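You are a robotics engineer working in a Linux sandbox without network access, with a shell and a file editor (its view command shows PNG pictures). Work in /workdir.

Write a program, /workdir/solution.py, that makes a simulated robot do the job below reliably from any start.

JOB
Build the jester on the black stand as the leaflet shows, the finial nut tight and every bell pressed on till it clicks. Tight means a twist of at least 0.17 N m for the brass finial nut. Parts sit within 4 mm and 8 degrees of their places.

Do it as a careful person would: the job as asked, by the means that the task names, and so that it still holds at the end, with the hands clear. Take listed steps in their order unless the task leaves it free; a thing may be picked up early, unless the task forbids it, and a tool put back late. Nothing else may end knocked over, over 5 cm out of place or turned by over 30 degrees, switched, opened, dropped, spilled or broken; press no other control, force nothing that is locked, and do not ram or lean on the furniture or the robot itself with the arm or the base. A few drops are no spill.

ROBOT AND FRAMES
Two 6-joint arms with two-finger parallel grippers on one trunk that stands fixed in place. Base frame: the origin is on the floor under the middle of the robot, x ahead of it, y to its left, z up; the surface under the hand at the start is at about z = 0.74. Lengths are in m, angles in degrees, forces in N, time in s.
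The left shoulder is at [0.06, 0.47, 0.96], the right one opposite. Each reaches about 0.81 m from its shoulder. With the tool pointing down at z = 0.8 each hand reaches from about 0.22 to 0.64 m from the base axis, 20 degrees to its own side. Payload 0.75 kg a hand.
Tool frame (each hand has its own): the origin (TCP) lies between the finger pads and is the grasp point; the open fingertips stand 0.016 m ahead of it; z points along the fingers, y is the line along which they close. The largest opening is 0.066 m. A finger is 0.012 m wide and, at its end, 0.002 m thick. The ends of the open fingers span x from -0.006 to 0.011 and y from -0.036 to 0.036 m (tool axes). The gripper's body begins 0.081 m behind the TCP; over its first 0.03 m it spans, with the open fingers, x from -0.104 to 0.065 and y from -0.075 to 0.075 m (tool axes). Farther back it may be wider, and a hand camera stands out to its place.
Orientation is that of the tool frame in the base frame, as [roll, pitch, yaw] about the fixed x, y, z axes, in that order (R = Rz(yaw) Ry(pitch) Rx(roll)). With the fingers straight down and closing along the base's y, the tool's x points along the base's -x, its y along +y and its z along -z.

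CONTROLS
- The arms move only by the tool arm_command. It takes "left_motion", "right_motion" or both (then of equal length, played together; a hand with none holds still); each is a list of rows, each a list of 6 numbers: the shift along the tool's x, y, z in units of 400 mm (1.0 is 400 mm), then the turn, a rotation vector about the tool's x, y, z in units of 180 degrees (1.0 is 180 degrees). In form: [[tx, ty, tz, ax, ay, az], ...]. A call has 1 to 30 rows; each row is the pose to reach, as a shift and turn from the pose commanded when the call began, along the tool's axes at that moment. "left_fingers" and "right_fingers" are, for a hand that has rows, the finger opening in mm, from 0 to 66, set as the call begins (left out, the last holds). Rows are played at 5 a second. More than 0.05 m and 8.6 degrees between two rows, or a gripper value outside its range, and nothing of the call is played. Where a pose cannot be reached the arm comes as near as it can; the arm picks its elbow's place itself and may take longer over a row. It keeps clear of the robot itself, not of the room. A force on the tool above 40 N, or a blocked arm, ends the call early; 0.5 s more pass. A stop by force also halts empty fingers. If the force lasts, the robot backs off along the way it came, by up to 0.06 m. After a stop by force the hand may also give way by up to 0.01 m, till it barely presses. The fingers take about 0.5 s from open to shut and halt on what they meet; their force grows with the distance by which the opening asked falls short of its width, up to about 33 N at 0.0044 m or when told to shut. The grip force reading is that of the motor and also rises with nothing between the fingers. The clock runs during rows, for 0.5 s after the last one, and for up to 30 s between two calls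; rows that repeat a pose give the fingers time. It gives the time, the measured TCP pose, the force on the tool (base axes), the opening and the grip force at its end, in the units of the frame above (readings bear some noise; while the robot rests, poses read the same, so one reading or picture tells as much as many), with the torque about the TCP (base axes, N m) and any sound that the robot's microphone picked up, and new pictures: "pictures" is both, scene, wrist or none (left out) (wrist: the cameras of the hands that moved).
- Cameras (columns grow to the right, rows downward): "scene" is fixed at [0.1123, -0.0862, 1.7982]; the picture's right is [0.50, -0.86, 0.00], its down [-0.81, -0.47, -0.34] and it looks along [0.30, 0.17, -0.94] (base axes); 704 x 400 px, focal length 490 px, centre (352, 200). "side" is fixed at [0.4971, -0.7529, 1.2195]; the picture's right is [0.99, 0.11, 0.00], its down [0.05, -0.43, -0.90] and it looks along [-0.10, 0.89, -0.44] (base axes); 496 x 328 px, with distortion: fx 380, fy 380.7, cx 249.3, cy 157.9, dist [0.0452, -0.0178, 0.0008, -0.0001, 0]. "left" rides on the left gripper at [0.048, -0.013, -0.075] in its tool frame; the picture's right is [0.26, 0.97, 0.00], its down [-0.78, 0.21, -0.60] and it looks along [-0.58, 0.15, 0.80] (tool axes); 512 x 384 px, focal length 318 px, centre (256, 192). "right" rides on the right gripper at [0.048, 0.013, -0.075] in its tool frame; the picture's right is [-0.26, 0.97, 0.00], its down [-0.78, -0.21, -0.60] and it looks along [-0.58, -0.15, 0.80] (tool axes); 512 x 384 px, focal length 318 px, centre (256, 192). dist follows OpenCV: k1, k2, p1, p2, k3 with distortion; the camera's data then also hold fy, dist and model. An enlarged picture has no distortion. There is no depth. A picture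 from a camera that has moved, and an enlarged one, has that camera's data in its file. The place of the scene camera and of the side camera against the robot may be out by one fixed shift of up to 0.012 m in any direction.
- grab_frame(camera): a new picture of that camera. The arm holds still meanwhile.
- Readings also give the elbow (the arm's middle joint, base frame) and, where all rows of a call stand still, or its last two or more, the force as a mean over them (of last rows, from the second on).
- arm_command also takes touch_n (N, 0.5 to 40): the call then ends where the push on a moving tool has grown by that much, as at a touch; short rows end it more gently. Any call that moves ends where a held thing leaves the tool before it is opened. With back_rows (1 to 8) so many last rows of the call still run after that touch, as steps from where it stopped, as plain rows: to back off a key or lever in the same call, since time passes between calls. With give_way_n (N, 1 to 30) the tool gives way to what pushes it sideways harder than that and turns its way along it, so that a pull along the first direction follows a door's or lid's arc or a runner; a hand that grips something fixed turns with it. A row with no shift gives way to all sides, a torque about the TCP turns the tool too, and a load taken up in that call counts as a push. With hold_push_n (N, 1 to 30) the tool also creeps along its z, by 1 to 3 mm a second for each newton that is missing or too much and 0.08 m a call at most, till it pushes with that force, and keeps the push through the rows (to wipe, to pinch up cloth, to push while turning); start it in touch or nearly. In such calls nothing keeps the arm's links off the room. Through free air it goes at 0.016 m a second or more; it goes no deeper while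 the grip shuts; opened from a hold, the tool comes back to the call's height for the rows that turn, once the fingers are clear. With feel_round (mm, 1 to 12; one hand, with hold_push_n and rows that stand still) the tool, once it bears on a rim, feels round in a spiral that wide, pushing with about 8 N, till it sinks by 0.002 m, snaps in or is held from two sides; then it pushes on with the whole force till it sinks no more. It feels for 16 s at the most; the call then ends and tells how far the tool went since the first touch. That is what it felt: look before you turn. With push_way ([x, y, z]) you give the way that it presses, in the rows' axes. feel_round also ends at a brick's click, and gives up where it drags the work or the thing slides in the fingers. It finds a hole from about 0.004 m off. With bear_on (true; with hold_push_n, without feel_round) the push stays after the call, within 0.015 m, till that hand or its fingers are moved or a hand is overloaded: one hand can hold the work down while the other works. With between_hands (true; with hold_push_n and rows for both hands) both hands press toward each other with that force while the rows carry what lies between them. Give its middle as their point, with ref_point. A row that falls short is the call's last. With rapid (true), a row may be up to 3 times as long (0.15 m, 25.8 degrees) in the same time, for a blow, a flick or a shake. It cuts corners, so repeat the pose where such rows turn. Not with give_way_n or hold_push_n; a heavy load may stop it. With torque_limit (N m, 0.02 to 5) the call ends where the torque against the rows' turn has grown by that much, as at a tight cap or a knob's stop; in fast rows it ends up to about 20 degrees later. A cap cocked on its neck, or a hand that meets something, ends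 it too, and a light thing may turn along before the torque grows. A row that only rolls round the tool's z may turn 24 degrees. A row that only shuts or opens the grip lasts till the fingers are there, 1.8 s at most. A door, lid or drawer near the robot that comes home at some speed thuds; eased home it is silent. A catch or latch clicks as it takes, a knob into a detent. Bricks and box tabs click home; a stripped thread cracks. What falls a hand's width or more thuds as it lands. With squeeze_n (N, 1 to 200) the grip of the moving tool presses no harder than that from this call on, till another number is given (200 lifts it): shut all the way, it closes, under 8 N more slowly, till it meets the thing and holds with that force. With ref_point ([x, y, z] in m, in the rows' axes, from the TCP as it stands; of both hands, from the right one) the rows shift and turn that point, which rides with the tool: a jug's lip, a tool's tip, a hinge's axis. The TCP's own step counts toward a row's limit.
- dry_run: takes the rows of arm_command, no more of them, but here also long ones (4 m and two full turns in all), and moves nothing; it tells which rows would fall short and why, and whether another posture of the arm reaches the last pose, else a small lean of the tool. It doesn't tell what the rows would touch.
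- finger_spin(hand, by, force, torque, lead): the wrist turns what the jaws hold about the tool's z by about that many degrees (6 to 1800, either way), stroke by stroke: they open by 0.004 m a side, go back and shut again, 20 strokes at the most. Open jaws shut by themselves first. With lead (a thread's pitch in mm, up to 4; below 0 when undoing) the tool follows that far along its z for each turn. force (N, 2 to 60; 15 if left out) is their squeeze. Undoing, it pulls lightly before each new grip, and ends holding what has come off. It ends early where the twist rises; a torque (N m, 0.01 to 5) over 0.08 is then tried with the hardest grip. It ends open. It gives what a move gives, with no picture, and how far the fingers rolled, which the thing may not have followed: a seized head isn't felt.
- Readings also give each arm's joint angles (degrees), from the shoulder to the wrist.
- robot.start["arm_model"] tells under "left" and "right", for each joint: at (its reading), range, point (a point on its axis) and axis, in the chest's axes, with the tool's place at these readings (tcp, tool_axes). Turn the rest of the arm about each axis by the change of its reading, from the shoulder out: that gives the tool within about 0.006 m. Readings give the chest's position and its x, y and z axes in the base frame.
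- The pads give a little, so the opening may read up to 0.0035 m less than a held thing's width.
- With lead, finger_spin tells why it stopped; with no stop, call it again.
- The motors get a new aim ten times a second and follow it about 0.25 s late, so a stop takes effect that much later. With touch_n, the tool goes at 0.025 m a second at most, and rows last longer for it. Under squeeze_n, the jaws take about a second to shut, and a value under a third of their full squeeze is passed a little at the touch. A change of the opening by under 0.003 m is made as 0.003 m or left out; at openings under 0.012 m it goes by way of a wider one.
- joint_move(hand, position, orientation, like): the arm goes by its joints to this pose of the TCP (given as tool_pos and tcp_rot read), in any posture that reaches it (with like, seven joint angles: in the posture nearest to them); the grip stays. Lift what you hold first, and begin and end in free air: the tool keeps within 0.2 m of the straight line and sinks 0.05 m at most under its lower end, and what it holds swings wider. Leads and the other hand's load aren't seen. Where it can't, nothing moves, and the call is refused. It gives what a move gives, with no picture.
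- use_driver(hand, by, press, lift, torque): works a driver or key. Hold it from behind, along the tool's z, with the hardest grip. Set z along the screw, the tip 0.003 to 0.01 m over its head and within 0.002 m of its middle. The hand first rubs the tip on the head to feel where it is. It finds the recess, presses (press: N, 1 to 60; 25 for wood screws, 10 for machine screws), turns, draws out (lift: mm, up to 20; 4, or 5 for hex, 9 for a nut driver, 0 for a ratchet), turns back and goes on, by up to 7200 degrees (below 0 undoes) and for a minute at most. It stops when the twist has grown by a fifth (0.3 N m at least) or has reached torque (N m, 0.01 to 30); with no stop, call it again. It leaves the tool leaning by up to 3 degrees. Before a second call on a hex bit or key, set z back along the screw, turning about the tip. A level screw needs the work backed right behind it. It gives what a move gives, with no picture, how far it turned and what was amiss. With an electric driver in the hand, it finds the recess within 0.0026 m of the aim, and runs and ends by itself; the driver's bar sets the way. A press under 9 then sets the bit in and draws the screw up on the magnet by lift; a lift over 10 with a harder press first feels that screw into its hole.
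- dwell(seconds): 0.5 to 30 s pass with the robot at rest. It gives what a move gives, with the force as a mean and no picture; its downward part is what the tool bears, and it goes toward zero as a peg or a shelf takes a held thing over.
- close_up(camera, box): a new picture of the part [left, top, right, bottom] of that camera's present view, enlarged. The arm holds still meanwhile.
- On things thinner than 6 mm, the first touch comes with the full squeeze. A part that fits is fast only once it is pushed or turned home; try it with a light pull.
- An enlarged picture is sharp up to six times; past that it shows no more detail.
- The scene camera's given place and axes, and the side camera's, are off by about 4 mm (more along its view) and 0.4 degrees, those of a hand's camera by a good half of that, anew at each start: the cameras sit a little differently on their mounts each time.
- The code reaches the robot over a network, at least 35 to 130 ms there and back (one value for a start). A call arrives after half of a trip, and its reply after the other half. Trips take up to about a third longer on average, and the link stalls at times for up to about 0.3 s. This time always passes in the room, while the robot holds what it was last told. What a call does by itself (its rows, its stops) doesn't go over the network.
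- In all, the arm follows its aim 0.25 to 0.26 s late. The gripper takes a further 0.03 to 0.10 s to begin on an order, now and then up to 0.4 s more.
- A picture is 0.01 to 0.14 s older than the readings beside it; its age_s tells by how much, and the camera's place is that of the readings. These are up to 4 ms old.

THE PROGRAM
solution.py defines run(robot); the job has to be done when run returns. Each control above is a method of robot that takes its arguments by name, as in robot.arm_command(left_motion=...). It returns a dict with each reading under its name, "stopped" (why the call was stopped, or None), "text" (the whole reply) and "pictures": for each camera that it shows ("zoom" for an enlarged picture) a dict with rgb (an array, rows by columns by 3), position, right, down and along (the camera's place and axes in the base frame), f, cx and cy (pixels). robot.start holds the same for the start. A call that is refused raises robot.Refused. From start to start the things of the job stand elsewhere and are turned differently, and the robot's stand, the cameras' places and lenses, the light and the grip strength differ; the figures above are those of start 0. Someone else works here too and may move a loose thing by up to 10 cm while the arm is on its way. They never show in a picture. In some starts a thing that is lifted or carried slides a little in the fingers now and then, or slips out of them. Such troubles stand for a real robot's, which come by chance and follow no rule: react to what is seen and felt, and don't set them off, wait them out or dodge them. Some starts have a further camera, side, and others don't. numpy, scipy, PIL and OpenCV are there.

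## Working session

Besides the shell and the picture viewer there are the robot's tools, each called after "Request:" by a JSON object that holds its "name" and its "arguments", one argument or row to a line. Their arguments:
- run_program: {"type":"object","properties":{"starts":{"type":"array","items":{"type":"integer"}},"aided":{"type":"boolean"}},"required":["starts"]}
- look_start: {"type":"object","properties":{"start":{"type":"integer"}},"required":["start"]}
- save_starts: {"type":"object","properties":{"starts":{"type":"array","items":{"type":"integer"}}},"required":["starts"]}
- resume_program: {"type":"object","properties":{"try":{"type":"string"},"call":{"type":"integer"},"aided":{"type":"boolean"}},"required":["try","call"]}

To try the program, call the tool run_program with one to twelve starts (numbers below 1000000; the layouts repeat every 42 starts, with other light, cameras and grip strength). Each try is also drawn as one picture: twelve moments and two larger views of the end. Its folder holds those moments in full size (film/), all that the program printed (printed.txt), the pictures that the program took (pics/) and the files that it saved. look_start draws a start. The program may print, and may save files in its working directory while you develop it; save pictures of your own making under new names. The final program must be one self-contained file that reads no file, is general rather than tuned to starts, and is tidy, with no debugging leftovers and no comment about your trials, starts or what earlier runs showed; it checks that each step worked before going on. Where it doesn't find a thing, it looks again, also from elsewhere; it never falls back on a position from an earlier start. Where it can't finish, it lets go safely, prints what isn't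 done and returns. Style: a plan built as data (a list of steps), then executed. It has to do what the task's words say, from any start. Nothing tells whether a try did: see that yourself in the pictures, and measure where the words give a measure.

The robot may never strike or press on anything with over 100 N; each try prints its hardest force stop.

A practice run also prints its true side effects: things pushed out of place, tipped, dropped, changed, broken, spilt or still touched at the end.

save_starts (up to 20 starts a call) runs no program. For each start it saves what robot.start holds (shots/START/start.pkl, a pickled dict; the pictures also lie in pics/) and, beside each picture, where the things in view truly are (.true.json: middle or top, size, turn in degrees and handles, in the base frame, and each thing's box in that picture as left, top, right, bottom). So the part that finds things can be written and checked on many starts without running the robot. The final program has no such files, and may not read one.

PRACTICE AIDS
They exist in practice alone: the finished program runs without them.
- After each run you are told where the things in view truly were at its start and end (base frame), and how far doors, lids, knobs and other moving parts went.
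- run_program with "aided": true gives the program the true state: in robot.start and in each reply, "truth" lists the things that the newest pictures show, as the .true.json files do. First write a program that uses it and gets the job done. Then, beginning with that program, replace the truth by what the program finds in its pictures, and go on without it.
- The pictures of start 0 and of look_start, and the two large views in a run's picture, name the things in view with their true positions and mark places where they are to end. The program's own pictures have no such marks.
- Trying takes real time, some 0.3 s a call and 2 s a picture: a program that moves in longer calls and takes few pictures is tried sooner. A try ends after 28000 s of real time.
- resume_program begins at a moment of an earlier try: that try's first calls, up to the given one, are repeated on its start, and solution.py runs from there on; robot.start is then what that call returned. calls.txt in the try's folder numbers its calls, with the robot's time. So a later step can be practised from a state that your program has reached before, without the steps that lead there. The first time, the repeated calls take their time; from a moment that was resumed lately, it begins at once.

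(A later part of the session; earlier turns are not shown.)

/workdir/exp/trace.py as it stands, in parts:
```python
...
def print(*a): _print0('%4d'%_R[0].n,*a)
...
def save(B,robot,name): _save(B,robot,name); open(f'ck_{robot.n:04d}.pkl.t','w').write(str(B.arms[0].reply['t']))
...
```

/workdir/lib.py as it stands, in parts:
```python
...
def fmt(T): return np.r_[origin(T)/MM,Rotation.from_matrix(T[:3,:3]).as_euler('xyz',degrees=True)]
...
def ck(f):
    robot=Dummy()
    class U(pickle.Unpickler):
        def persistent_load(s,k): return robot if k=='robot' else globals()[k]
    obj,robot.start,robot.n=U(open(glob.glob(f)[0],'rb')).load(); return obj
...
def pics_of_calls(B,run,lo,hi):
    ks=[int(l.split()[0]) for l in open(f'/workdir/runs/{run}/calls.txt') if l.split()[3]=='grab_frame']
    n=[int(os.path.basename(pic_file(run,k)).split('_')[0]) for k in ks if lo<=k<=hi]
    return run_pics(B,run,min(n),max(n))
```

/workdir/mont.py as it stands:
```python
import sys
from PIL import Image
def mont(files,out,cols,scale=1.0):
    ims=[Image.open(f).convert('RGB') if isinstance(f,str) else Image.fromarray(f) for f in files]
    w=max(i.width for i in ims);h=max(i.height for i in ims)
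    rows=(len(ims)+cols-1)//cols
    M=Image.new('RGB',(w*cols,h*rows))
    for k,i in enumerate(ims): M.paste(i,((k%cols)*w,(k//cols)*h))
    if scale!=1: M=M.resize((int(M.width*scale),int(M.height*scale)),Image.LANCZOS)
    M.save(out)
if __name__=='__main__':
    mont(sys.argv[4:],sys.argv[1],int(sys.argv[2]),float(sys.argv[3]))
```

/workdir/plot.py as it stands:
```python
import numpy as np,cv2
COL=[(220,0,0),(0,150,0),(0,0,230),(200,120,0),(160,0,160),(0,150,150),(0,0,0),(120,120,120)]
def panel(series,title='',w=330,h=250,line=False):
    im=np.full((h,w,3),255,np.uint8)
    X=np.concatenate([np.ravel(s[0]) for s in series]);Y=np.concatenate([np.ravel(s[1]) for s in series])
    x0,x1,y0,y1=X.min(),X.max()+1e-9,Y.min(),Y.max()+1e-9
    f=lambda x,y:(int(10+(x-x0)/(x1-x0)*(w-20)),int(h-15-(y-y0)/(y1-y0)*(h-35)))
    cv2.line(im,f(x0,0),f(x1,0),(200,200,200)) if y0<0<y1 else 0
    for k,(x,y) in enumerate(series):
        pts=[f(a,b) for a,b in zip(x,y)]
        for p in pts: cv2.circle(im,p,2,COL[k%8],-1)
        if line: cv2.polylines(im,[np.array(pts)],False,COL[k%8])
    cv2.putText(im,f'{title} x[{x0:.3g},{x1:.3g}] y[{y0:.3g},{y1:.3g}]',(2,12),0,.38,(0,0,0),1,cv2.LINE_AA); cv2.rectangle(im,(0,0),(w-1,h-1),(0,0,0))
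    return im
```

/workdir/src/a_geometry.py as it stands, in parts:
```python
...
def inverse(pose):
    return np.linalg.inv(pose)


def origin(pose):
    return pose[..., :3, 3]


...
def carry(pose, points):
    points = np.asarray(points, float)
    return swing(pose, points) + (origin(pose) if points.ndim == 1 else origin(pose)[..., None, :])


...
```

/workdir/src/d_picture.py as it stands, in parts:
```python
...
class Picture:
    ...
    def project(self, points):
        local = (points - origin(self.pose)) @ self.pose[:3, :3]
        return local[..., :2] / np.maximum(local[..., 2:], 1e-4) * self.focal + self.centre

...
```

```bash
cd /workdir && cat > q60.py <<'E'
from lib import *
R='055_start48160'
B=ck(f'/workdir/runs/{R}/ck_0743s.pkl'); print(fmt(B.mat))
ps=pics_of_calls(B,R,613,743)
P=np.array([.306,.313,.753]); ims=[]
for p in ps:
    u,v=p.project(P)
    if 10<u<502 and 10<v<374 and carry(inverse(p.pose),P)[2]>0:
        im=cv2.getRectSubPix(np.clip(p.rgb,0,255).astype(np.uint8),(110,110),(float(u),float(v))); ims.append(cv2.resize(im,(300,300),interpolation=cv2.INTER_CUBIC)); print(p.k,origin(p.pose),u,v)
print(len(ps))
Image.fromarray(np.hstack(ims[:5])).save('v/a.png')
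E
python3 q60.py
```

```text
[516.69 152.51 749.     0.     0.     0.5 ]
671 [0.37 0.25 1.08] 290.53752065801905 34.69471940188063
674 [0.45 0.32 1.08] 137.79692862721063 260.60058605370307
677 [0.34 0.3  1.08] 282.7671978665096 130.24533204142975
680 [0.38 0.37 1.08] 151.779355752514 196.03037335251594
702 [0.41 0.08 1.08] 490.3192109709214 309.77864159784315
709 [0.46 0.23 1.08] 330.6126660481185 291.9918213230126
715 [0.43 0.4  1.08] 159.55687955789162 277.63051978198115
763 [0.38 0.17 1.08] 477.07883335741803 160.3873274219184
773 [0.38 0.3  1.08] 202.39090194769835 54.43177392863433
778 [0.54 0.31 1.08] 386.8435541467665 373.6331722800767
784 [0.41 0.47 1.08] 150.08349594925954 300.3469339918563
37
```

View /workdir/v/a.png

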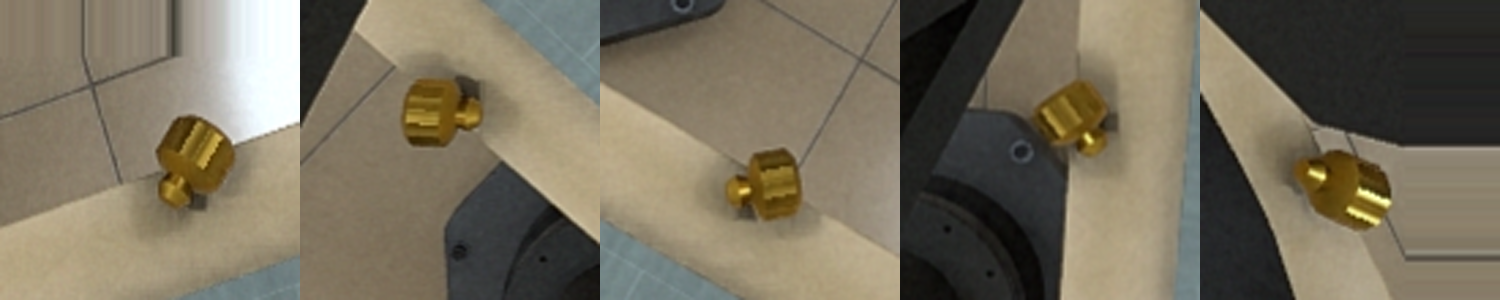

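```bash
cd /workdir && cat src/h_search.py && cat q60.py && grep -n "SEARCHED" src/*.py
```

```text
# ---------------------------------------------------------------- finding things

SEARCHED = np.array([[-0.185, -0.66], [0.36, 0.6]])
PERCHES = (0.018, 0.036, 0.055, 0.145)


def attitudes(kind, lean):
    """Turns that cover the ways in which a kind of thing may lie, if it leans no more than so far."""
    spins = [0] if kind.symmetry == ROUND else range(0, 360 // kind.symmetry, 30 if lean else 10)
    leans = [(heading, tilt) for tilt in range(0, lean + 1, 30) for heading in range(0, 360, 30 if tilt % 180 else 360)]
    heading, tilt, spin = np.array([way + (spin,) for way in leans for spin in spins]).T * DEG
    return turn(Z, heading) @ turn(Y, tilt) @ turn(Z, spin)


def distinct(poses, count, degrees):
    """The first so many poses that differ in their turn."""
    chosen = []
    while len(poses) and len(chosen) < count:
        chosen.append(poses[0])
        poses = poses[norm(gap(poses[0], poses)[:, 3:], axis=1) > degrees * DEG]
    return np.array(chosen)


def play_of(kind, metres, degrees, tilting=True):
    """The sizes of the likely shifts and turns of a resting thing, in its own axes."""
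    tilt = min(degrees, kind.lean / 2) * tilting
    return [metres, metres, metres * tilt / degrees], [tilt, tilt, degrees * (kind.symmetry != ROUND)]


def look_alikes(kind, pose, doubtful=False):
    """The poses that may be taken for this one from afar."""
    middle, turns = kind.shape.middle, attitudes(kind, kind.lean)
    if kind.symmetry == ROUND or kind is HEAD and doubtful:
        return shift(carry(pose, middle)) @ turns[::len(turns) // 120 + 1] @ shift(-middle)
    if kind in HORNS:
        roll, flip = lattice(range(0, 360, 45), [0, 180]).T * DEG
        heart = HORN_PIN * MM / 2
        return pose @ shift(heart) @ turn(unit(heart), roll) @ turn(Y, flip) @ shift(-heart)
    return pose @ turn(Z, np.arange(0, 360 / kind.symmetry, 15) * DEG)


def best_fit(kind, poses, metres, degrees, pictures, others):
    fits = [fit(kind.shape, pose, free(*play_of(kind, metres, degrees), pose, swing(pose, kind.shape.middle)),
                pictures, others) for pose in poses]
    return max(fits, key=lambda f: f.share ** 2 * f.length * (1.15 if f.pose[2, 2] > 0.98 else 1))


class Search:
    """Finds things by their paints in whole pictures, leaving out what is known already."""

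    def __init__(self, bench, pictures, known):
        self.bench, self.pictures = bench, pictures
        self.votes = [self.paint_votes(picture) for picture in pictures]
        for thing in known:
            self.explain(thing)

    def paint_votes(self, picture):
        """For each paint and pixel, whether a thing of that paint is there (100), is not (-100) or is hidden (0)."""
        places = picture.on_level(picture.pixels(1), MAT_Z).reshape(picture.rgb.shape)
        plan = carry(inverse(self.bench.mat), places)[..., :2]
        seen = ~picture.covered(picture.hands) & (plan[..., 0] > SEARCHED[0, 0])
        colours = picture.blurred(1.4)
        logs = np.log(colours + 12)
        surroundings = cv2.medianBlur(np.minimum(colours * 0.7, 255).astype(np.uint8), 45) / 0.7
        foreign = np.ones(seen.shape)
        for ground in (self.bench.on_mat(places, -10 * MM), ~self.bench.on_mat(places, 3 * MM)):
            near = ground & seen & (abs(plan) < MAT_HALF + 0.06).all(-1)
            if near.any():
                change = logs[ground] - np.median(logs[near], 0)
                foreign[ground] *= np.maximum(ramp(np.ptp(change, axis=1), 0.1, 0.2),
                                              ramp(abs(change[:, 1] + 0.1), 0.35, 0.5))
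        foreign = np.maximum(foreign, ramp(norm(logs - np.log(surroundings + 12), axis=-1), 0.12, 0.3))
        likeness = likenesses(colours) * foreign
        light, patch = logs[..., 1], np.ones((9, 9))
        glints = cv2.morphologyEx(light, cv2.MORPH_CLOSE, patch) - cv2.morphologyEx(light, cv2.MORPH_OPEN, patch)
        likeness[SILVER] = (ramp(cv2.dilate(glints, patch), 0.2, 0.4) * ramp(np.ptp(logs, axis=-1), 0.4, 0.25)
                            * ramp(cv2.dilate(colours[..., 1], patch), 110, 150))
        return ((200 * likeness - 100) * seen).astype(np.int8)

    def explain(self, thing):
        """Takes away the votes where a thing is, but for those of a horn or a lost thing that may lie on it."""
        strays = {RED, GREEN, *(phantom.kind.paint for phantom in self.bench.phantoms)} - {thing.kind.paint, SILVER}
        for picture, votes in zip(self.pictures, self.votes):
            covered = picture.covered([thing.body])
            for paint in PAINTS:
                most = 100 if paint in (RED, GREEN) else 50
                votes[paint, covered] = np.clip(votes[paint, covered], -40, most) * (paint in strays)

    def poll(self, paint, points):
        """Each picture's votes for a paint at a stack of points."""
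        for picture, votes in zip(self.pictures, self.votes):
            uv = picture.project(points)
            columns, rows = np.moveaxis(np.clip(uv + 0.5, 0, picture.size - 1).astype(int), -1, 0)
            yield picture, votes[paint, rows, columns] * picture.shows(uv, 0) / 100

    def places(self, kind, height):
        """Places where the pictures agree on a patch of the kind's paint, the clearest first."""
        cell = 4 * MM
        xs, ys = (np.arange(low, high, cell) for low, high in SEARCHED.T)
        found = []
        levels = [0.003, 0.02, 0.045] if kind in HORNS else [height]
        for level in levels + [levels[0] + perch for perch in PERCHES if self.bench.lost(kind)]:
            points = carry(self.bench.mat, np.stack(np.broadcast_arrays(xs[:, None], ys, level), -1))
            votes = np.array([votes for _, votes in self.poll(kind.paint, points)])
            width = np.clip(0.25 * kind.shape.radius, 4 * MM, 20 * MM) / cell
            ayes, cast = (cv2.GaussianBlur(v.sum(0), (0, 0), width) for v in (np.maximum(votes, 0), abs(votes)))
            shares = ayes / (cast + 0.7)
            shares -= 0.8 * cv2.GaussianBlur(shares, (0, 0), 4 * width)
            peaks = (shares > 0.12) & (shares >= cv2.dilate(shares, np.ones((5, 5))))
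            found += zip(shares[peaks] * (1 if level in levels else 0.85), points[peaks])
        return [point for _, point in sorted(found, key=lambda place: -place[0])]

    def match(self, kind, poses, count, tilting):
        """Moves the most promising poses about till the shape's paints cover most votes."""
        shape, random = kind.shape, np.random.default_rng(0)
        paints = shape.paints[shape.skin_faces]
        picked = random.choice(np.nonzero((paints == kind.paint) | (kind.lean > 90))[0], 200)
        points, normals = shape.skin[picked], shape.normals[shape.skin_faces[picked]]
        paints = np.where(np.isin(paints[picked], (kind.paint, DARK)), paints[picked], ANY)

        def marks(poses):
            places, facing, total = carry(poses, points), swing(poses, normals), 0
            for picture, votes in self.poll(paints, places):
                sights = origin(picture.pose) - places
                total = total + (votes * np.maximum(dot(facing, sights), 0) / dot(sights, sights) ** 1.5).sum(-1)
            return total

        poses = distinct(poses[np.argsort(-marks(poses))], 3 * count, 40 if kind.lean > 90 else 5)
        metres, degrees = play_of(kind, 0.08 * shape.radius, 10, tilting)
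        for scale in (1, 0.8, 0.6, 0.4, 0.25):
            steps = np.r_[[np.zeros(6)], random.normal(size=(30, 6))] * scale
            moves = frame(steps[:, 3:] * degrees * DEG, steps[:, :3] * metres + shape.middle) @ shift(-shape.middle)
            trials = poses[:, None] @ moves
            results = marks(trials)
            poses = trials[range(len(poses)), results.argmax(1)]
        return distinct(poses[np.argsort(-results.max(1))], count, 25)

    def candidate(self, kind, place, heart):
        """The best fit of a kind of thing whose paint has its heart near a place."""
        middle = place + (self.bench.floor(place) - MAT_Z) * Z
        upright = shift(middle) @ attitudes(kind, 0) @ shift(-heart)
        tilted = shift(place) @ attitudes(kind, max(kind.lean, 60)) @ shift(-heart)
        if kind is LEAFLET:
            x, y, yaw = lattice(np.arange(0.17, 0.33, 0.02), np.arange(-0.3, 0.31, 0.03), range(-24, 25, 8)).T
            upright = self.bench.mat @ shift(np.c_[x, y, 0 * x + TABLE_Z - MAT_Z]) @ turn(Z, yaw * DEG)
        if kind.symmetry == ROUND:
            poses = look_alikes(kind, upright[0]) if self.bench.lost(kind) else upright
        elif kind in HORNS:
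            poses = self.match(kind, tilted, 5, True)
        elif kind is HEAD or kind.lean and self.bench.lost(kind):
            poses = np.r_[self.match(kind, upright, 2, False), self.match(kind, tilted, 2, True)]
        else:
            poses = self.match(kind, upright, 2, False)
        pictures = [picture for picture, vote in self.poll(kind.paint, place) if vote or kind.shape.radius > 0.03]
        return best_fit(kind, poses, 3.5 * MM, 5, pictures, self.bench.bodies())

    def find(self, kind):
        """Adds the likeliest further thing of a kind to the bench, if there is one."""
        heart = kind.shape.skin[kind.shape.paints[kind.shape.skin_faces] == kind.paint].mean(0)
        tried, fits = [], []
        for place in self.places(kind, heart[2]):
            if len(tried) < 7 and all(norm(place - other) > 15 * MM for other in tried):
                seen = self.candidate(kind, place, heart)
                seen.share *= 0.85 ** len(tried) * ramp(seen.length, 0.012, 0.04)
                seen.share *= not self.bench.is_taken(carry(seen.pose, kind.shape.middle))
                seen.share *= 0.7 ** sum(norm(origin(lost.pose - seen.pose)) < 0.012 for lost in self.bench.lost(kind))
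                tried.append(place)
                fits.append(seen)
                if seen.share > 0.55 * kind.clarity:
                    break
        best = max(fits, key=lambda f: f.share, default=None)
        if best and best.share > 0.25 * kind.clarity:
            self.bench.things.append(Thing(kind, best.pose))
            self.explain(self.bench.things[-1])
from lib import *
R='055_start48160'
B=ck(f'/workdir/runs/{R}/ck_0743s.pkl'); print(fmt(B.mat))
ps=pics_of_calls(B,R,613,743)
P=np.array([.306,.313,.753]); ims=[]
for p in ps:
    u,v=p.project(P)
    if 10<u<502 and 10<v<374 and carry(inverse(p.pose),P)[2]>0:
        im=cv2.getRectSubPix(np.clip(p.rgb,0,255).astype(np.uint8),(110,110),(float(u),float(v))); ims.append(cv2.resize(im,(300,300),interpolation=cv2.INTER_CUBIC)); print(p.k,origin(p.pose),u,v)
print(len(ps))
Image.fromarray(np.hstack(ims[:5])).save('v/a.png')
src/h_search.py:5:SEARCHED = np.array([[-0.185, -0.66], [0.36, 0.6]])
src/h_search.py:63:        seen = ~picture.covered(picture.hands) & (plan[..., 0] > SEARCHED[0, 0])
src/h_search.py:101:        xs, ys = (np.arange(low, high, cell) for low, high in SEARCHED.T)
```

```bash
cd /workdir && cat src/j_survey.py && cat lib.py
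```

```text
# ---------------------------------------------------------------- looking over the bench

OUTLOOKS = {'left': [(0, 0.2, 0), (-0.04, 0.33, 80), (0.04, 0.3, 155), (-0.05, 0.08, -80), (0.03, 0.25, -155),
                     (0.02, -0.05, 40)],
            'right': [(-0.04, -0.1, 0), (0.12, -0.2, 80), (0.05, -0.3, 155), (-0.05, -0.33, -80),
                      (-0.03, -0.17, -155), (0.12, -0.38, -40)]}


def locate_mat(bench):
    for arm in bench.arms:
        arm.take_aim()
        bench.park(arm)
    shots = [reply['pictures']['scene'] for reply in (bench.robot.start, bench.robot.grab_frame(camera='scene'))]
    between_arms = lattice(np.arange(0.36, 0.58, 0.01), np.arange(-0.2, 0.3, 0.01), [MAT_Z])
    gain = Picture(shots[1], stated_pose(shots[1])).balance(between_arms)
    bench.mat, share = find_mat([Picture(shot, stated_pose(shot), gain) for shot in shots])
    if share < 0.3:
        raise Setback('the mat is not in sight')


def calibrate(bench, arm):
    """Calibrates an arm on the mat's grid and its camera on its fingers; returns the pictures taken."""
    chain, pictures, postures = arm.chain, [], []
    for x, y, roll in OUTLOOKS[arm.side]:
        bench.overlook(arm, carry(bench.mat, [x, y, 0]), roll * DEG)
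        if not pictures:
            places = lattice(np.arange(-0.14, 0.14, 0.005), np.arange(-0.38, 0.38, 0.005), [0])
            arm.gain = arm.gain * bench.shoot(arm).balance(carry(bench.mat, places))
        pictures.append(bench.sight_grid(arm))
        postures.append(arm.q)
    if len(arm.sightings) < 4:
        raise Setback('the %s camera does not make out the grid' % arm.side)
    from_tool = [Picture(picture.data, chain.mount, arm.gain, slack=0.) for picture in pictures]
    fingers = fit(OPEN, np.eye(4), free(2 * MM, 0.25, about=origin(chain.mount)), from_tool)
    chain.fix_camera(inverse(fingers.pose) @ chain.mount)
    chain.calibrate(arm.sightings)
    for picture, q in zip(pictures, postures):
        picture.pose, picture.hands[:2] = chain.predict(q)[0], arm.bodies(q)[:2]
    bench.park(arm)
    return pictures


def survey(bench):
    locate_mat(bench)
    take_stock(bench, [picture for arm in bench.arms for picture in calibrate(bench, arm)])


def take_stock(bench, pictures):
    """Looks in the pictures for all the things that are not known."""
    search = Search(bench, pictures, bench.things)
    for number, kind in enumerate(STOCK):
        if len(bench.those(kind)) == STOCK[:number].count(kind):
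            search.find(kind)


def look_for(bench, kind):
    """Looks round the place where a kind of thing was last missed, then ever wider, till a loose one is known."""
    rounds = [thing.middle + np.c_[ring_of(0.06, 4), [0] * 4] for thing in bench.lost(kind)[-1:] if bench.setbacks < 2]
    rounds += [carry(bench.mat, lattice(xs, ys, [0])) for xs, ys in
               (([-0.07, 0.12], np.linspace(-0.4, 0.4, 6)), ([-0.1, 0.05, 0.2], np.linspace(-0.52, 0.48, 7)))]
    for points in rounds:
        pictures = []
        for number, point in enumerate(sorted(points, key=lambda point: point[1])):
            arm = bench.nearest_arm(point)
            bench.make_way_for(arm)
            bench.overlook(arm, np.r_[point[:2], MAT_Z], wrapped(2.2 * number, 5.2))
            pictures.append(bench.sight_grid(arm))
        take_stock(bench, pictures)
        if any(not thing.host for thing in bench.those(kind)):
            return
    raise Setback('no %s is in sight' % kind.name)


def follow_rack(bench, rack, pictures):
    seen = bench.refit(rack, free([4 * MM, 4 * MM, 0], [0, 0, 2.5]), pictures)
    if seen.share > 0.4 * RACK.clarity and seen.length > 0.06:
        rack.pose = seen.pose


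def inspect(bench, thing):
    """Finds out from close by just how a loose thing lies; forgets it if it is not there."""
    kind, arm, supposed = thing.kind, bench.nearest_arm(thing.middle), thing.pose
    for _ in range(3):
        whole, pictures = bench.views(arm, thing)
        for rack in bench.those(RACK):
            if (abs(carry(inverse(rack.pose), thing.middle)) < [0.11, 0.17, 0.1]).all():
                follow_rack(bench, rack, whole)
        before, others = thing.middle, bench.bodies(thing)
        seen = best_fit(kind, [thing.pose], 4 * MM, 8, pictures, others)
        for _ in range(2):
            poses = look_alikes(kind, seen.pose, seen.share < 0.5 * kind.clarity)
            seen = best_fit(kind, poses, 2.5 * MM, 12, pictures, others)
            if kind not in HORNS and seen.share > 0.75 * kind.clarity:
                break
        is_another = kind in BELLS and bench.is_taken(carry(seen.pose, kind.shape.middle), thing)
        if seen.share < 0.25 * kind.clarity or is_another:
            break
        thing.pose = seen.pose
        if seen.share > 0.62 * kind.clarity and norm(thing.middle - before) < 6 * MM:
            return
    thing.pose = supposed
    bench.forget(thing)
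    raise Setback('the %s is not where it was' % kind.name)
import glob,pickle,sys,time,os
for _f in sorted(glob.glob('/workdir/src/?_*.py')): exec(compile(open(_f).read(),_f,'exec'))
from mont import mont
from plot import panel
from PIL import Image
np.set_printoptions(linewidth=200,suppress=True,precision=2)
def load(f): return pickle.load(open(f,'rb'))
def readpose(r,h): return frame(Rotation.from_euler('xyz',r[h+'_tcp_rot'],degrees=True).as_rotvec(),r[h+'_tool_pos'])
def overlay(pic,bodies,others=(),scale=1,gain=1.):
    im=np.clip(pic.rgb*gain,0,255).astype(np.uint8).copy()
    if scale!=1: im=cv2.resize(im,None,fx=scale,fy=scale,interpolation=cv2.INTER_CUBIC)
    for i,(sh,po) in enumerate(bodies):
        e=Edges(pic,sh,po,list(others)+[b for j,b in enumerate(bodies) if j!=i],1.2*MM)
        b,m=e.pulls(np.zeros(len(e.uv)),0.25*MM)
        for (u,v),w in zip(e.uv,b):
            cv2.circle(im,(int(((u+.5)*scale-.5)*16),int(((v+.5)*scale-.5)*16)),14,(0,255,0) if w>.3 else (255,0,255),-1,cv2.LINE_AA,4)
    return im
def fmt(T): return np.r_[origin(T)/MM,Rotation.from_matrix(T[:3,:3]).as_euler('xyz',degrees=True)]
def sub(f,a,b):
    s=open(f).read(); assert a in s,(f,a); open(f,'w').write(s.replace(a,b))
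class Dummy: pass
def ck(f):
    robot=Dummy()
    class U(pickle.Unpickler):
        def persistent_load(s,k): return robot if k=='robot' else globals()[k]
    obj,robot.start,robot.n=U(open(glob.glob(f)[0],'rb')).load(); return obj
def survey_data(n):
    B,out,ds=ck(f'/workdir/runs/017_start{n}/ck_*'); pics=[]
    for side,q,q2,d in out:
        a=B.arms[side=='right']; a.q=q; B.other(a).q=q2
        p=Picture(d,a.pose@a.chain.lens,a.gain); p.hands=a.bodies()[:2]+B.other(a).bodies(); pics.append(p)
    return B,pics
STARTS=[0,1,2,4,7,9,10,12,14,16,17]
def view_data(n):
    B,out=ck(sorted(glob.glob(f'/workdir/runs/018_start{n}/ck_*'))[-1]); res=[]
    for i,g,ps in out:
        for p in ps: p.rgb=(p.data['rgb']*g).astype(np.float32)
        res.append((B.things[i],ps[:2],ps[2:]))
    return B,res
VS=[1,2,7,9,12,16,19]
import json
def run_pics(B,run,lo,hi):
    out=[]
    for f in sorted(glob.glob(f'/workdir/runs/{run}/pics/*_*.png')):
        b=os.path.basename(f)[:-4]; k,side=int(b.split('_')[0]),b.split('_')[1]
        if lo<=k<=hi and side in ('left','right'):
            d=json.load(open(f[:-4]+'.json')); d['rgb']=np.array(Image.open(f).convert('RGB')); a=B.arms[side=='right']
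            q=a.chain.read_joints(stated_pose(d)@inverse(a.chain.mount)); p=Picture(d,a.chain.predict(q)[0],a.gain); p.hands=a.bodies(q,.066)[:2]+B.other(a).bodies(); p.k=k; out.append(p)
    return out
def pic_file(run,call):
    L=[l.split() for l in open(f'/workdir/runs/{run}/calls.txt')]; ks=[int(l[0]) for l in L if l[3] in('grab_frame','close_up')]
    fs=sorted(glob.glob(f'/workdir/runs/{run}/pics/*.png'),key=lambda f:int(os.path.basename(f).split('_')[0]))
    return fs[ks.index(max(k for k in ks if k<=call))-len(ks)]
def pic_at(B,a,run,call):
    f=pic_file(run,call); d=json.load(open(f[:-4]+'.json')); d['rgb']=np.array(Image.open(f).convert('RGB'))
    a.q=a.chain.read_joints(stated_pose(d)@inverse(a.chain.mount)); p=Picture(d,a.pose@a.chain.lens,a.gain); p.hands=a.bodies()[:2]; return p
def pics_of_calls(B,run,lo,hi):
    ks=[int(l.split()[0]) for l in open(f'/workdir/runs/{run}/calls.txt') if l.split()[3]=='grab_frame']
    n=[int(os.path.basename(pic_file(run,k)).split('_')[0]) for k in ks if lo<=k<=hi]
    return run_pics(B,run,min(n),max(n))
```

```bash
cd /workdir && cat src/g_bench.py
```

```text
# ---------------------------------------------------------------- the bench: what is where, and free ways

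LEVELS = (0.83, 0.88, 0.94, 1, 1.06, 1.14)


class Room:
    """What one arm has to keep clear of."""

    def __init__(self, bench, arm, bodies=None, tight=False):
        self.bench, self.arm, self.margins = bench, arm, (0, 0, (4 if tight else 8) * MM, 18 * MM)
        bodies = bodies or bench.bodies(arm.held) + bench.other(arm).bodies()
        skins = np.concatenate([carry(pose, shape.skin) for shape, pose in bodies])
        self.tree = cKDTree(skins, balanced_tree=False, compact_nodes=False)

    def room_for(self, points):
        """The least distance of some points from anything; the floor, being well known, may come nearer."""
        distances = self.tree.query(points, eps=0.15, distance_upper_bound=0.045)[0]
        heights = points[..., 2] - self.bench.floor(points) + MM
        return np.minimum(distances, heights + np.clip(heights, 0, 3 * MM)).min(-1)

    def clearance(self, q, width, laden=False):
        """The least distance between the arm and anything else, for each of a stack of postures."""
        rooms = [self.room_for(carry(pose, shape.skin)) - margin
                 for (shape, pose), margin in zip(self.arm.bodies(q, width), self.margins)]
        if laden and self.arm.held:
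            load = thinned(self.arm.held.kind.shape.skin, 5 * MM)
            rooms.append(self.room_for(carry(self.arm.chain.tool(q) @ self.arm.grip, load)))
        return np.minimum(np.min(rooms, 0), 0.03)

    def route(self, goal):
        """A joint path to the goal that keeps well clear, except near its ends."""
        arm, chain, start, width = self.arm, self.arm.chain, self.arm.goal, self.arm.width
        ends = np.array([start, goal])
        end_rooms = self.clearance(ends, width, True) - 1.5 * MM

        def moved(q, level=0., drawn_in=0., step=0 * Z):
            pose = chain.tool(q, true=False) @ shift(step)
            inward = unit((chain.shoulder - origin(pose)) * [1, 1, 0])
            lifted = shift(max(level - pose[2, 3], 0) * Z + drawn_in * inward) @ pose
            return np.clip(chain.read_joints(lifted), *JOINT_LIMITS)

        @functools.lru_cache(None)
        def is_free(a, b, margin):
            steps = arm.paced(np.array([a, b]), 0.015, 5 * DEG)
            for some in (steps[::-5], steps):
                travelled = abs((some[:, None] - ends) * [0.5, 0.5, 0.35, 0.15, 0.2, 0.03]).max(-1)
                wanted = np.minimum(margin, (end_rooms + 0.25 * travelled).min(1))
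                if (self.clearance(some, width, True) < wanted).any():
                    return False
            return True

        def exits(q):
            steps = [-0.1 * Z, *np.c_[ring_of(0.05, 8), [-0.1] * 8], *np.c_[ring_of(0.07, 8), [-0.02] * 8]]
            ways = [[q, moved(q, step=step)] for step in steps]
            return [way for way in ways if is_free(*map(tuple, way), 0.008)][:4] + [[q]]

        def outer_legs():
            yield [start], [goal]
            yield from itertools.product(exits(start), exits(goal))

        for leaving, arriving in outer_legs():
            for margin, drawn_in, level in itertools.product((0.022, 0.008), (0, 0.08, 0.2), LEVELS):
                up, first, last, down = (moved(leaving[-1], level), moved(leaving[-1], level, drawn_in),
                                         moved(arriving[-1], level, drawn_in), moved(arriving[-1], level))
                for middle in ([], [first], [last], [first, last], [up, first, last, down]):
                    path = leaving + middle + arriving[::-1]
                    if all(is_free(tuple(a), tuple(b), margin) for a, b in zip(path, path[1:])):
                        return path[1:]
        raise NoWay('the %s arm has no free way' % arm.side)


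class Bench:
    """The robot, and all that is known of the things before it."""

    def __init__(self, robot):
        self.robot, self.sounds = robot, set()
        self.arms = [Arm(robot, side, self.sounds) for side in ('left', 'right')]
        self.mat = np.eye(4)
        self.things, self.phantoms = [], []
        self.setbacks, self.dice = 0, np.random.default_rng(0)

    @property
    def clicked(self):
        return any('snap' in sound or 'click' in sound for sound in self.sounds)

    def whims(self, count):
        """Random costs that grow with the setbacks of the present job, so that a new try is made in a new way."""
        return 1.2 * self.setbacks * self.dice.random(count)

    def other(self, arm):
        return self.arms[arm is self.arms[0]]

    def nearest_arm(self, point):
        return min(self.arms, key=lambda arm: norm(point - arm.chain.shoulder))

    def those(self, kind):
        return [thing for thing in self.things if thing.kind is kind]

    def misses(self, kind):
        return len(self.those(kind)) < STOCK.count(kind)

    def lost(self, kind):
        return [thing for thing in self.phantoms if thing.kind is kind]

    def is_taken(self, point, *without):
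        return any(norm(thing.middle - point) < 9 * MM for thing in self.things if thing not in without)

    def forget(self, thing):
        self.things.remove(thing)
        self.phantoms.append(thing)

    def move(self, thing, pose):
        """Notes a thing's new pose; what is fitted on it goes along."""
        for other in self.things:
            if other.host is thing:
                self.move(other, pose @ inverse(thing.pose) @ other.pose)
        thing.pose = pose

    def follow(self, thing, pose):
        """Notes a built thing's new pose; if it is on the post, the stand has gone along."""
        if thing.host and thing.host.kind is STAND:
            self.move(thing.host, shift(origin(pose - thing.pose) * [1, 1, 0]) @ thing.host.pose)
        self.move(thing, pose)

    def reseat(self):
        """Takes all built things to be just on their seats again, as single sightings may have led astray."""
        for thing in self.things:
            if thing.host:
                self.move(thing, thing.host.pose @ thing.seat)

    def bodies(self, *without):
        return [thing.body for thing in self.things if thing not in without]

    def on_mat(self, points, margin=0.):
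        return (abs(carry(inverse(self.mat), points)[..., :2]) < MAT_HALF - margin).all(-1)

    def floor(self, points):
        """The height of the arms' feet, of the robot's own bench, of the mat or of the table."""
        x, y = points[..., 0], abs(points[..., 1]) - self.arms[0].chain.shoulder[1]
        return np.select([(x < 0.16) & (abs(y) < 0.095), x < 0.185, self.on_mat(points, -2 * MM)],
                         [1., 0.835, MAT_Z], TABLE_Z)

    def travel(self, arm, goal, opening=None):
        arm.follow(Room(self, arm).route(goal), 0.03 if arm.held else 0.04)
        if opening and abs(opening - arm.width) > 3 * MM:
            arm.fingers(opening)
        arm.take_aim()

    def make_way_for(self, arm):
        if not self.other(arm).held:
            self.park(self.other(arm))

    def park(self, arm):
        posture = np.array([np.copysign(35, arm.chain.shoulder[1]), -20, 105, 0, 85, 0]) * DEG
        if abs(arm.goal - posture).max() > 5 * DEG:
            self.travel(arm, posture)

    def shoot(self, arm, point=None, radius=None):
        """A picture from the hand's camera, enlarged to so much round a point if one is given."""
        chain = arm.chain
        if point is None:
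            reply = self.robot.grab_frame(camera=arm.side)
        else:
            whole = Picture(self.robot.start['pictures'][arm.side], arm.pose @ chain.lens)
            half = np.clip(radius * whole.focal / norm(point - origin(whole.pose)) / whole.size[1], 1 / 12, 0.5)
            half = np.round(half * 128) / 128 * whole.size
            middle = np.clip(np.round(whole.project(point)), half, whole.size - half)
            box = np.r_[middle - half, middle + half].astype(int).tolist()
            reply = self.robot.close_up(camera=arm.side, box=box)
        data = reply['pictures'][arm.side if point is None else 'zoom']
        self.sounds.add(str(reply.get('heard')))
        arm.q = chain.read_joints(stated_pose(data) @ inverse(chain.mount))
        picture = Picture(data, arm.pose @ chain.lens, arm.gain)
        picture.hands = arm.bodies()[:2] + self.other(arm).bodies()
        return picture

    def sight_grid(self, arm):
        """Takes a whole picture and improves the arm's calibration by the grid in it."""
        chain, picture = arm.chain, self.shoot(arm)
        slope = chain.predict(arm.q)[1]
        expected = slope @ chain.covariance @ slope.T + READING_NOISE
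        seen = locate_on_grid(picture, self.mat, expected)
        if seen:
            off = gap(picture.pose, seen[0])
            if off @ np.linalg.solve(expected + seen[1], off) < 150:
                arm.sightings.append((arm.q, *seen))
                chain.calibrate(arm.sightings)
                picture.pose = arm.pose @ chain.lens
        return picture

    def overlook(self, arm, point, roll, height=0.33):
        """Brings the camera high over a point, as nearly as it can, the wrist rolled so far."""
        heading, tilt = lattice(range(-180, 180, 15), range(0, 41, 5)).T * DEG
        poses = tool_axes(heading + azimuth(point - arm.chain.shoulder), tilt, heading + roll)
        cameras = poses @ arm.chain.lens
        sights = swing(cameras, unit([0, -0.1, 1]))
        q = arm.chain.joints(shift(point + sights * height / sights[:, 2:] - origin(cameras)) @ poses)
        self.travel(arm, q[np.argmin(strain(q) + (np.arccos(-sights[:, 2]) / (20 * DEG)) ** 2)], FULLY_OPEN)

    def postures(self, arm, point, distance, ways):
        """Postures from which the camera looks at a point, the best for looking along one of the ways first."""
        heading, tilt, roll = lattice(range(-180, 180, 20), range(0, 61, 10), range(-135, 181, 45)).T * DEG
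        poses = tool_axes(heading + azimuth(point - arm.chain.shoulder), tilt, roll)
        sight = distance * unit([0, -0.33, 1])
        poses = shift(point - carry(poses @ arm.chain.lens, sight)) @ poses
        q = arm.chain.joints(poses)
        agreement = swing(poses @ arm.chain.lens, unit(sight)) @ np.reshape(ways, (-1, 3)).T
        astray = np.arccos(np.clip(agreement.max(1), -1, 1))
        costs = strain(q) + (astray / (18 * DEG)) ** 2 + 0.1 * norm(q - arm.goal, axis=1) + self.whims(len(q))
        order = np.argsort(costs)[:min(150, np.isfinite(costs).sum())]
        return q[order], costs[order]

    def vantage(self, arm, things, ways, point, radius):
        """A free posture from which the camera sees so much of some things round a point."""
        probes = np.concatenate([carry(thing.pose, thing.kind.shape.skin) for thing in things])
        probes = probes[norm(probes - point, axis=1) < radius]
        probes = probes[::len(probes) // 40 + 1]
        room, margin, options = Room(self, arm), 0.028 if self.other(arm).held else 0.012, []
        screens = self.bodies(*things) + self.other(arm).bodies()
        for farther in (0, 0.05, 0.11):
            for q, cost in zip(*self.postures(arm, point, 0.14 + radius + farther, ways)):
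                cost += 12 * farther
                if options and cost > min(option[0] for option in options):
                    break
                if all(room.clearance(q, width) > margin for width in (FULLY_OPEN, FULLY_OPEN / 3)):
                    camera = Picture(self.robot.start['pictures'][arm.side], arm.chain.predict(q)[0])
                    depths = nearest_faces(camera, screens, camera.project(probes))[0]
                    options.append((cost + 15 * np.mean(depths < carry(inverse(camera.pose), probes)[:, 2] - 0.01), q))
        if not options:
            raise Setback('the %s camera cannot get a view of the %s' % (arm.side, things[0].kind.name))
        return cheapest(options)[1]

    def view(self, arm, posture):
        """Goes to a posture and takes a whole picture."""
        self.travel(arm, posture, FULLY_OPEN)
        return self.sight_grid(arm)

    def views(self, arm, thing, tilt=35, point=None, radius=None):
        """The whole and the close pictures of a thing from two sides."""
        point = thing.middle if point is None else point
        radius = radius or thing.kind.shape.radius + 10 * MM
        self.make_way_for(arm)
        ways = swing(tool_axes(azimuth(point - arm.chain.shoulder) + np.array([-48, 48]) * DEG, tilt * DEG), Z)
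        return tuple(zip(*[(self.view(arm, self.vantage(arm, [thing], way, point, radius)),
                            self.shoot(arm, point, radius)) for way in ways]))

    def refit(self, thing, freedom, pictures, poses=None, shape=None):
        """The best fit of a thing, going out from its own pose or from each of some others."""
        return max((fit(shape or thing.kind.shape, pose, freedom, pictures, self.bodies(thing))
                    for pose in ([thing.pose] if poses is None else poses)), key=lambda f: f.merit)
```

```bash
cd /workdir && ls runs | tail -30 && ls runs/055_start48160 && ls shots | head -50 && cat shots/0/pics/*scene*.true.json | head -60; tail -60 runs/055_start48160/log.txt | cut -c1-220
```

```text
048_start170
049_start170
050_start170
051_start170
052_start64
053_start1656
053_start16568
053_start22840
053_start27394
053_start29039
053_start36270
053_start37389
053_start38568
053_start48160
053_start59906
053_start63307
053_start9863
054_start21
055_start16551
055_start1656
055_start22030
055_start30541
055_start3194
055_start35
055_start38568
055_start46395
055_start46888
055_start48160
055_start60103
055_start68927
arms.txt
calls.txt
ck_0061.pkl
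ck_0061.pkl.t
ck_0128.pkl
ck_0128.pkl.t
ck_0193.pkl
ck_0193.pkl.t
ck_0251.pkl
ck_0251.pkl.t
ck_0315.pkl
ck_0315.pkl.t
ck_0376.pkl
ck_0376.pkl.t
ck_0447.pkl
ck_0447.pkl.t
ck_0512.pkl
ck_0512.pkl.t
ck_0575.pkl
ck_0575.pkl.t
ck_0609s.pkl
ck_0743s.pkl
ck_0799s.pkl
ck_0920s.pkl
ck_1040s.pkl
ck_1160s.pkl
ck_1280s.pkl
ck_1400s.pkl
ck_1520s.pkl
ck_1640s.pkl
ck_1760s.pkl
film
film.png
log.txt
pics
printed.txt
solution.py
x000_follow_host.jpg
x001_sight_host.jpg
x002_sight_host.jpg
x003_inspect.jpg
x004_follow_host.jpg
x005_sight_host.jpg
x006_sight_host.jpg
x007_glance_at.jpg
x008_glance_at.jpg
x009_grip.jpg
x010_grip.jpg
x011_take_bearings.jpg
x012_follow_host.jpg
x013_sight_seat.jpg
x014_inspect.jpg
x015_follow_host.jpg
x016_sight_host.jpg
x017_glance_at.jpg
x018_glance_at.jpg
x019_grip.jpg
x020_grip.jpg
x021_grip.jpg
x022_take_bearings.jpg
x023_take_bearings.jpg
x024_grip.jpg
x025_grip.jpg
x026_take_bearings.jpg
x027_take_bearings.jpg
x028_grip.jpg
x029_inspect.jpg
x030_follow_host.jpg
x031_sight_host.jpg
x032_glance_at.jpg
x033_glance_at.jpg
x034_grip.jpg
x035_grip.jpg
x036_grip.jpg
x037_take_bearings.jpg
x038_take_bearings.jpg
x039_grip.jpg
x040_grip.jpg
x041_take_bearings.jpg
x042_take_bearings.jpg
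x043_inspect.jpg
x044_follow_host.jpg
x045_sight_host.jpg
x046_glance_at.jpg
x047_glance_at.jpg
x048_grip.jpg
x049_grip.jpg
x050_grip.jpg
x051_take_bearings.jpg
x052_take_bearings.jpg
x053_grip.jpg
x054_grip.jpg
x055_take_bearings.jpg
x056_take_bearings.jpg
x057_inspect.jpg
x058_follow_host.jpg
x059_sight_host.jpg
x060_glance_at.jpg
x061_glance_at.jpg
x062_grip.jpg
x063_grip.jpg
x064_grip.jpg
x065_take_bearings.jpg
x066_take_bearings.jpg
x067_grip.jpg
x068_grip.jpg
x069_take_bearings.jpg
x070_take_bearings.jpg
x071_inspect.jpg
x072_follow_host.jpg
x073_sight_host.jpg
x074_sight_host.jpg
x075_glance_at.jpg
x076_glance_at.jpg
x077_grip.jpg
x078_grip.jpg
x079_take_bearings.jpg
x080_follow_host.jpg
x081_sight_seat.jpg
x082_inspect.jpg
x083_follow_host.jpg
x084_sight_host.jpg
x085_sight_host.jpg
x086_glance_at.jpg
x087_glance_at.jpg
x088_grip.jpg
x089_grip.jpg
x090_take_bearings.jpg
x091_follow_host.jpg
x092_sight_seat.jpg
x093_inspect.jpg
x094_follow_host.jpg
x095_sight_host.jpg
x096_sight_host.jpg
x097_glance_at.jpg
x098_glance_at.jpg
x099_grip.jpg
x100_grip.jpg
x101_take_bearings.jpg
x102_follow_host.jpg
x103_sight_seat.jpg
x104_inspect.jpg
x105_follow_host.jpg
x106_sight_host.jpg
x107_sight_host.jpg
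x108_glance_at.jpg
x109_glance_at.jpg
x110_grip.jpg
x111_inspect.jpg
0
1
10
11
12
13
14
15
16
17
18
19
2
3
4
5
6
7
8
9
{"time_s": 0.0, "things": [{"name": "black jester stand", "centre": [0.47, 0.14, 0.827], "size": [0.14, 0.14, 0.156], "yaw": -45.0, "tilt": 0, "foot_top_z": [0.749, 0.905], "box": [320, 153, 381, 212]}, {"name": "purple ruff", "centre": [0.542, 0.363, 0.757], "size": [0.114, 0.114, 0.016], "yaw": -160.0, "tilt": 0, "foot_top_z": [0.749, 0.765], "box": [261, 94, 313, 139]}, {"name": "yellow frill", "centre": [0.427, 0.505, 0.755], "size": [0.088, 0.088, 0.013], "yaw": -90.0, "tilt": 0, "foot_top_z": [0.749, 0.762], "box": [193, 110, 230, 142]}, {"name": "masked jester head", "centre": [0.375, 0.409, 0.777], "size": [0.056, 0.056, 0.056], "yaw": 92.0, "tilt": 0, "foot_top_z": [0.749, 0.805], "box": [215, 141, 243, 169]}, {"name": "harlequin crown", "centre": [0.38, 0.275, 0.76], "size": [0.06, 0.06, 0.022], "yaw": -70.0, "tilt": 0, "foot_top_z": [0.749, 0.771], "box": [266, 171, 293, 199]}, {"name": "red horn", "centre": [0.549, -0.268, 0.748], "size": [0.053, 0.017, 0.083], "yaw": 179.0, "tilt": 59, "foot_top_z": [0.704, 0.792], "box": [517, 226, 538, 261]}, {"name": "green horn", "centre": [0.539, -0.138, 0.796], "size": [0.053, 0.017, 0.083], "yaw": 0.0, "tilt": 1, "foot_top_z": [0.754, 0.838], "box": [479, 194, 489, 209]}, {"name": "red horn", "centre": [0.601, -0.224, 0.756], "size": [0.053, 0.017, 0.083], "yaw": 68.0, "tilt": 90, "foot_top_z": [0.745, 0.767], "box": [511, 195, 529, 231]}, {"name": "green horn", "centre": [0.627, -0.192, 0.754], "size": [0.053, 0.017, 0.083], "yaw": -122.0, "tilt": 80, "foot_top_z": [0.736, 0.771], "box": [502, 183, 522, 213]}, {"name": "brass finial nut", "centre": [0.328, 0.519, 0.762], "size": [0.025, 0.025, 0.027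], "yaw": 119.0, "tilt": 0, "foot_top_z": [0.749, 0.776], "box": [175, 148, 187, 160]}, {"name": "silver bell", "centre": [0.34, 0.16, 0.76], "size": [0.019, 0.019, 0.022], "yaw": -56.0, "tilt": 0, "foot_top_z": [0.749, 0.771], "box": [308, 220, 317, 228]}, {"name": "gold bell", "centre": [0.34, -0.013, 0.759], "size": [0.017, 0.017, 0.02], "yaw": 38.0, "tilt": 0, "foot_top_z": [0.749, 0.769], "box": [376, 259, 385, 268]}, {"name": "silver bell", "centre": [0.303, 0.113, 0.76], "size": [0.019, 0.019, 0.022], "yaw": 35.0, "tilt": 0, "foot_top_z": [0.749, 0.771], "box": [317, 244, 326, 253]}, {"name": "gold bell", "centre": [0.404, -0.241, 0.759], "size": [0.017, 0.017, 0.02], "yaw": 13.0, "tilt": 0, "foot_top_z": [0.749, 0.769]}, {"name": "silver bell", "centre": [0.303, -0.203, 0.76], "size": [0.019, 0.019, 0.022], "yaw": 14.0, "tilt": 0, "foot_top_z": [0.749, 0.771], "box": [447, 320, 457, 330]}, {"name": "gold bell", "centre": [0.305, 0.212, 0.759], "size": [0.017, 0.017, 0.02], "yaw": -162.0, "tilt": 0, "foot_top_z": [0.749, 0.769], "box": [280, 222, 288, 230]}]} 743 Setback: no nut is in sight
 743 CHECKPOINT 743 setback
 743   free_hands
 747 FIT nut t 1456 real 1214
 747   look_for
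 799    inspect nut 0.09 [767.8 226.8 774.6] moved 0.0 tilt 65 #111
 799 Setback: the nut is not where it was
 799 CHECKPOINT 799 setback
 799   free_hands
 803 FIT nut t 1595 real 1308
 803   look_for
 920 Setback: no nut is in sight
 920 CHECKPOINT 920 setback
 920   free_hands
 924 FIT nut t 1906 real 1513
 924   look_for
1040 Setback: no nut is in sight
1040 CHECKPOINT 1040 setback
1040   free_hands
1044 FIT nut t 2211 real 1713
1044   look_for
1160 Setback: no nut is in sight
1160 CHECKPOINT 1160 setback
1160   free_hands
1164 FIT nut t 2517 real 1916
1164   look_for
1280 Setback: no nut is in sight
1280 CHECKPOINT 1280 setback
1280   free_hands
1284 FIT nut t 2824 real 2170
1284   look_for
1400 Setback: no nut is in sight
1400 CHECKPOINT 1400 setback
1400   free_hands
1404 FIT nut t 3127 real 2365
1404   look_for
1520 Setback: no nut is in sight
1520 CHECKPOINT 1520 setback
1520   free_hands
1524 FIT nut t 3434 real 2606
1524   look_for
1640 Setback: no nut is in sight
1640 CHECKPOINT 1640 setback
1640   free_hands
1644 FIT nut t 3741 real 2829
1644   look_for
1760 Setback: no nut is in sight
1760 CHECKPOINT 1760 setback
1760   free_hands
1764 FIT nut t 4047 real 3039
1764   look_for
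1880 Setback: no nut is in sight
1880   free_hands
1886 Not done: set the nut on the thread
1886 Not done: screw the nut tight
1886 Not done: see which way the face looks
1886 Not done: stand the horns in the crown
1886 Not done: press the gold bells on the horns
1886 Not done: leave the rack where it stood
1886 END real 3253 cpu 639
```

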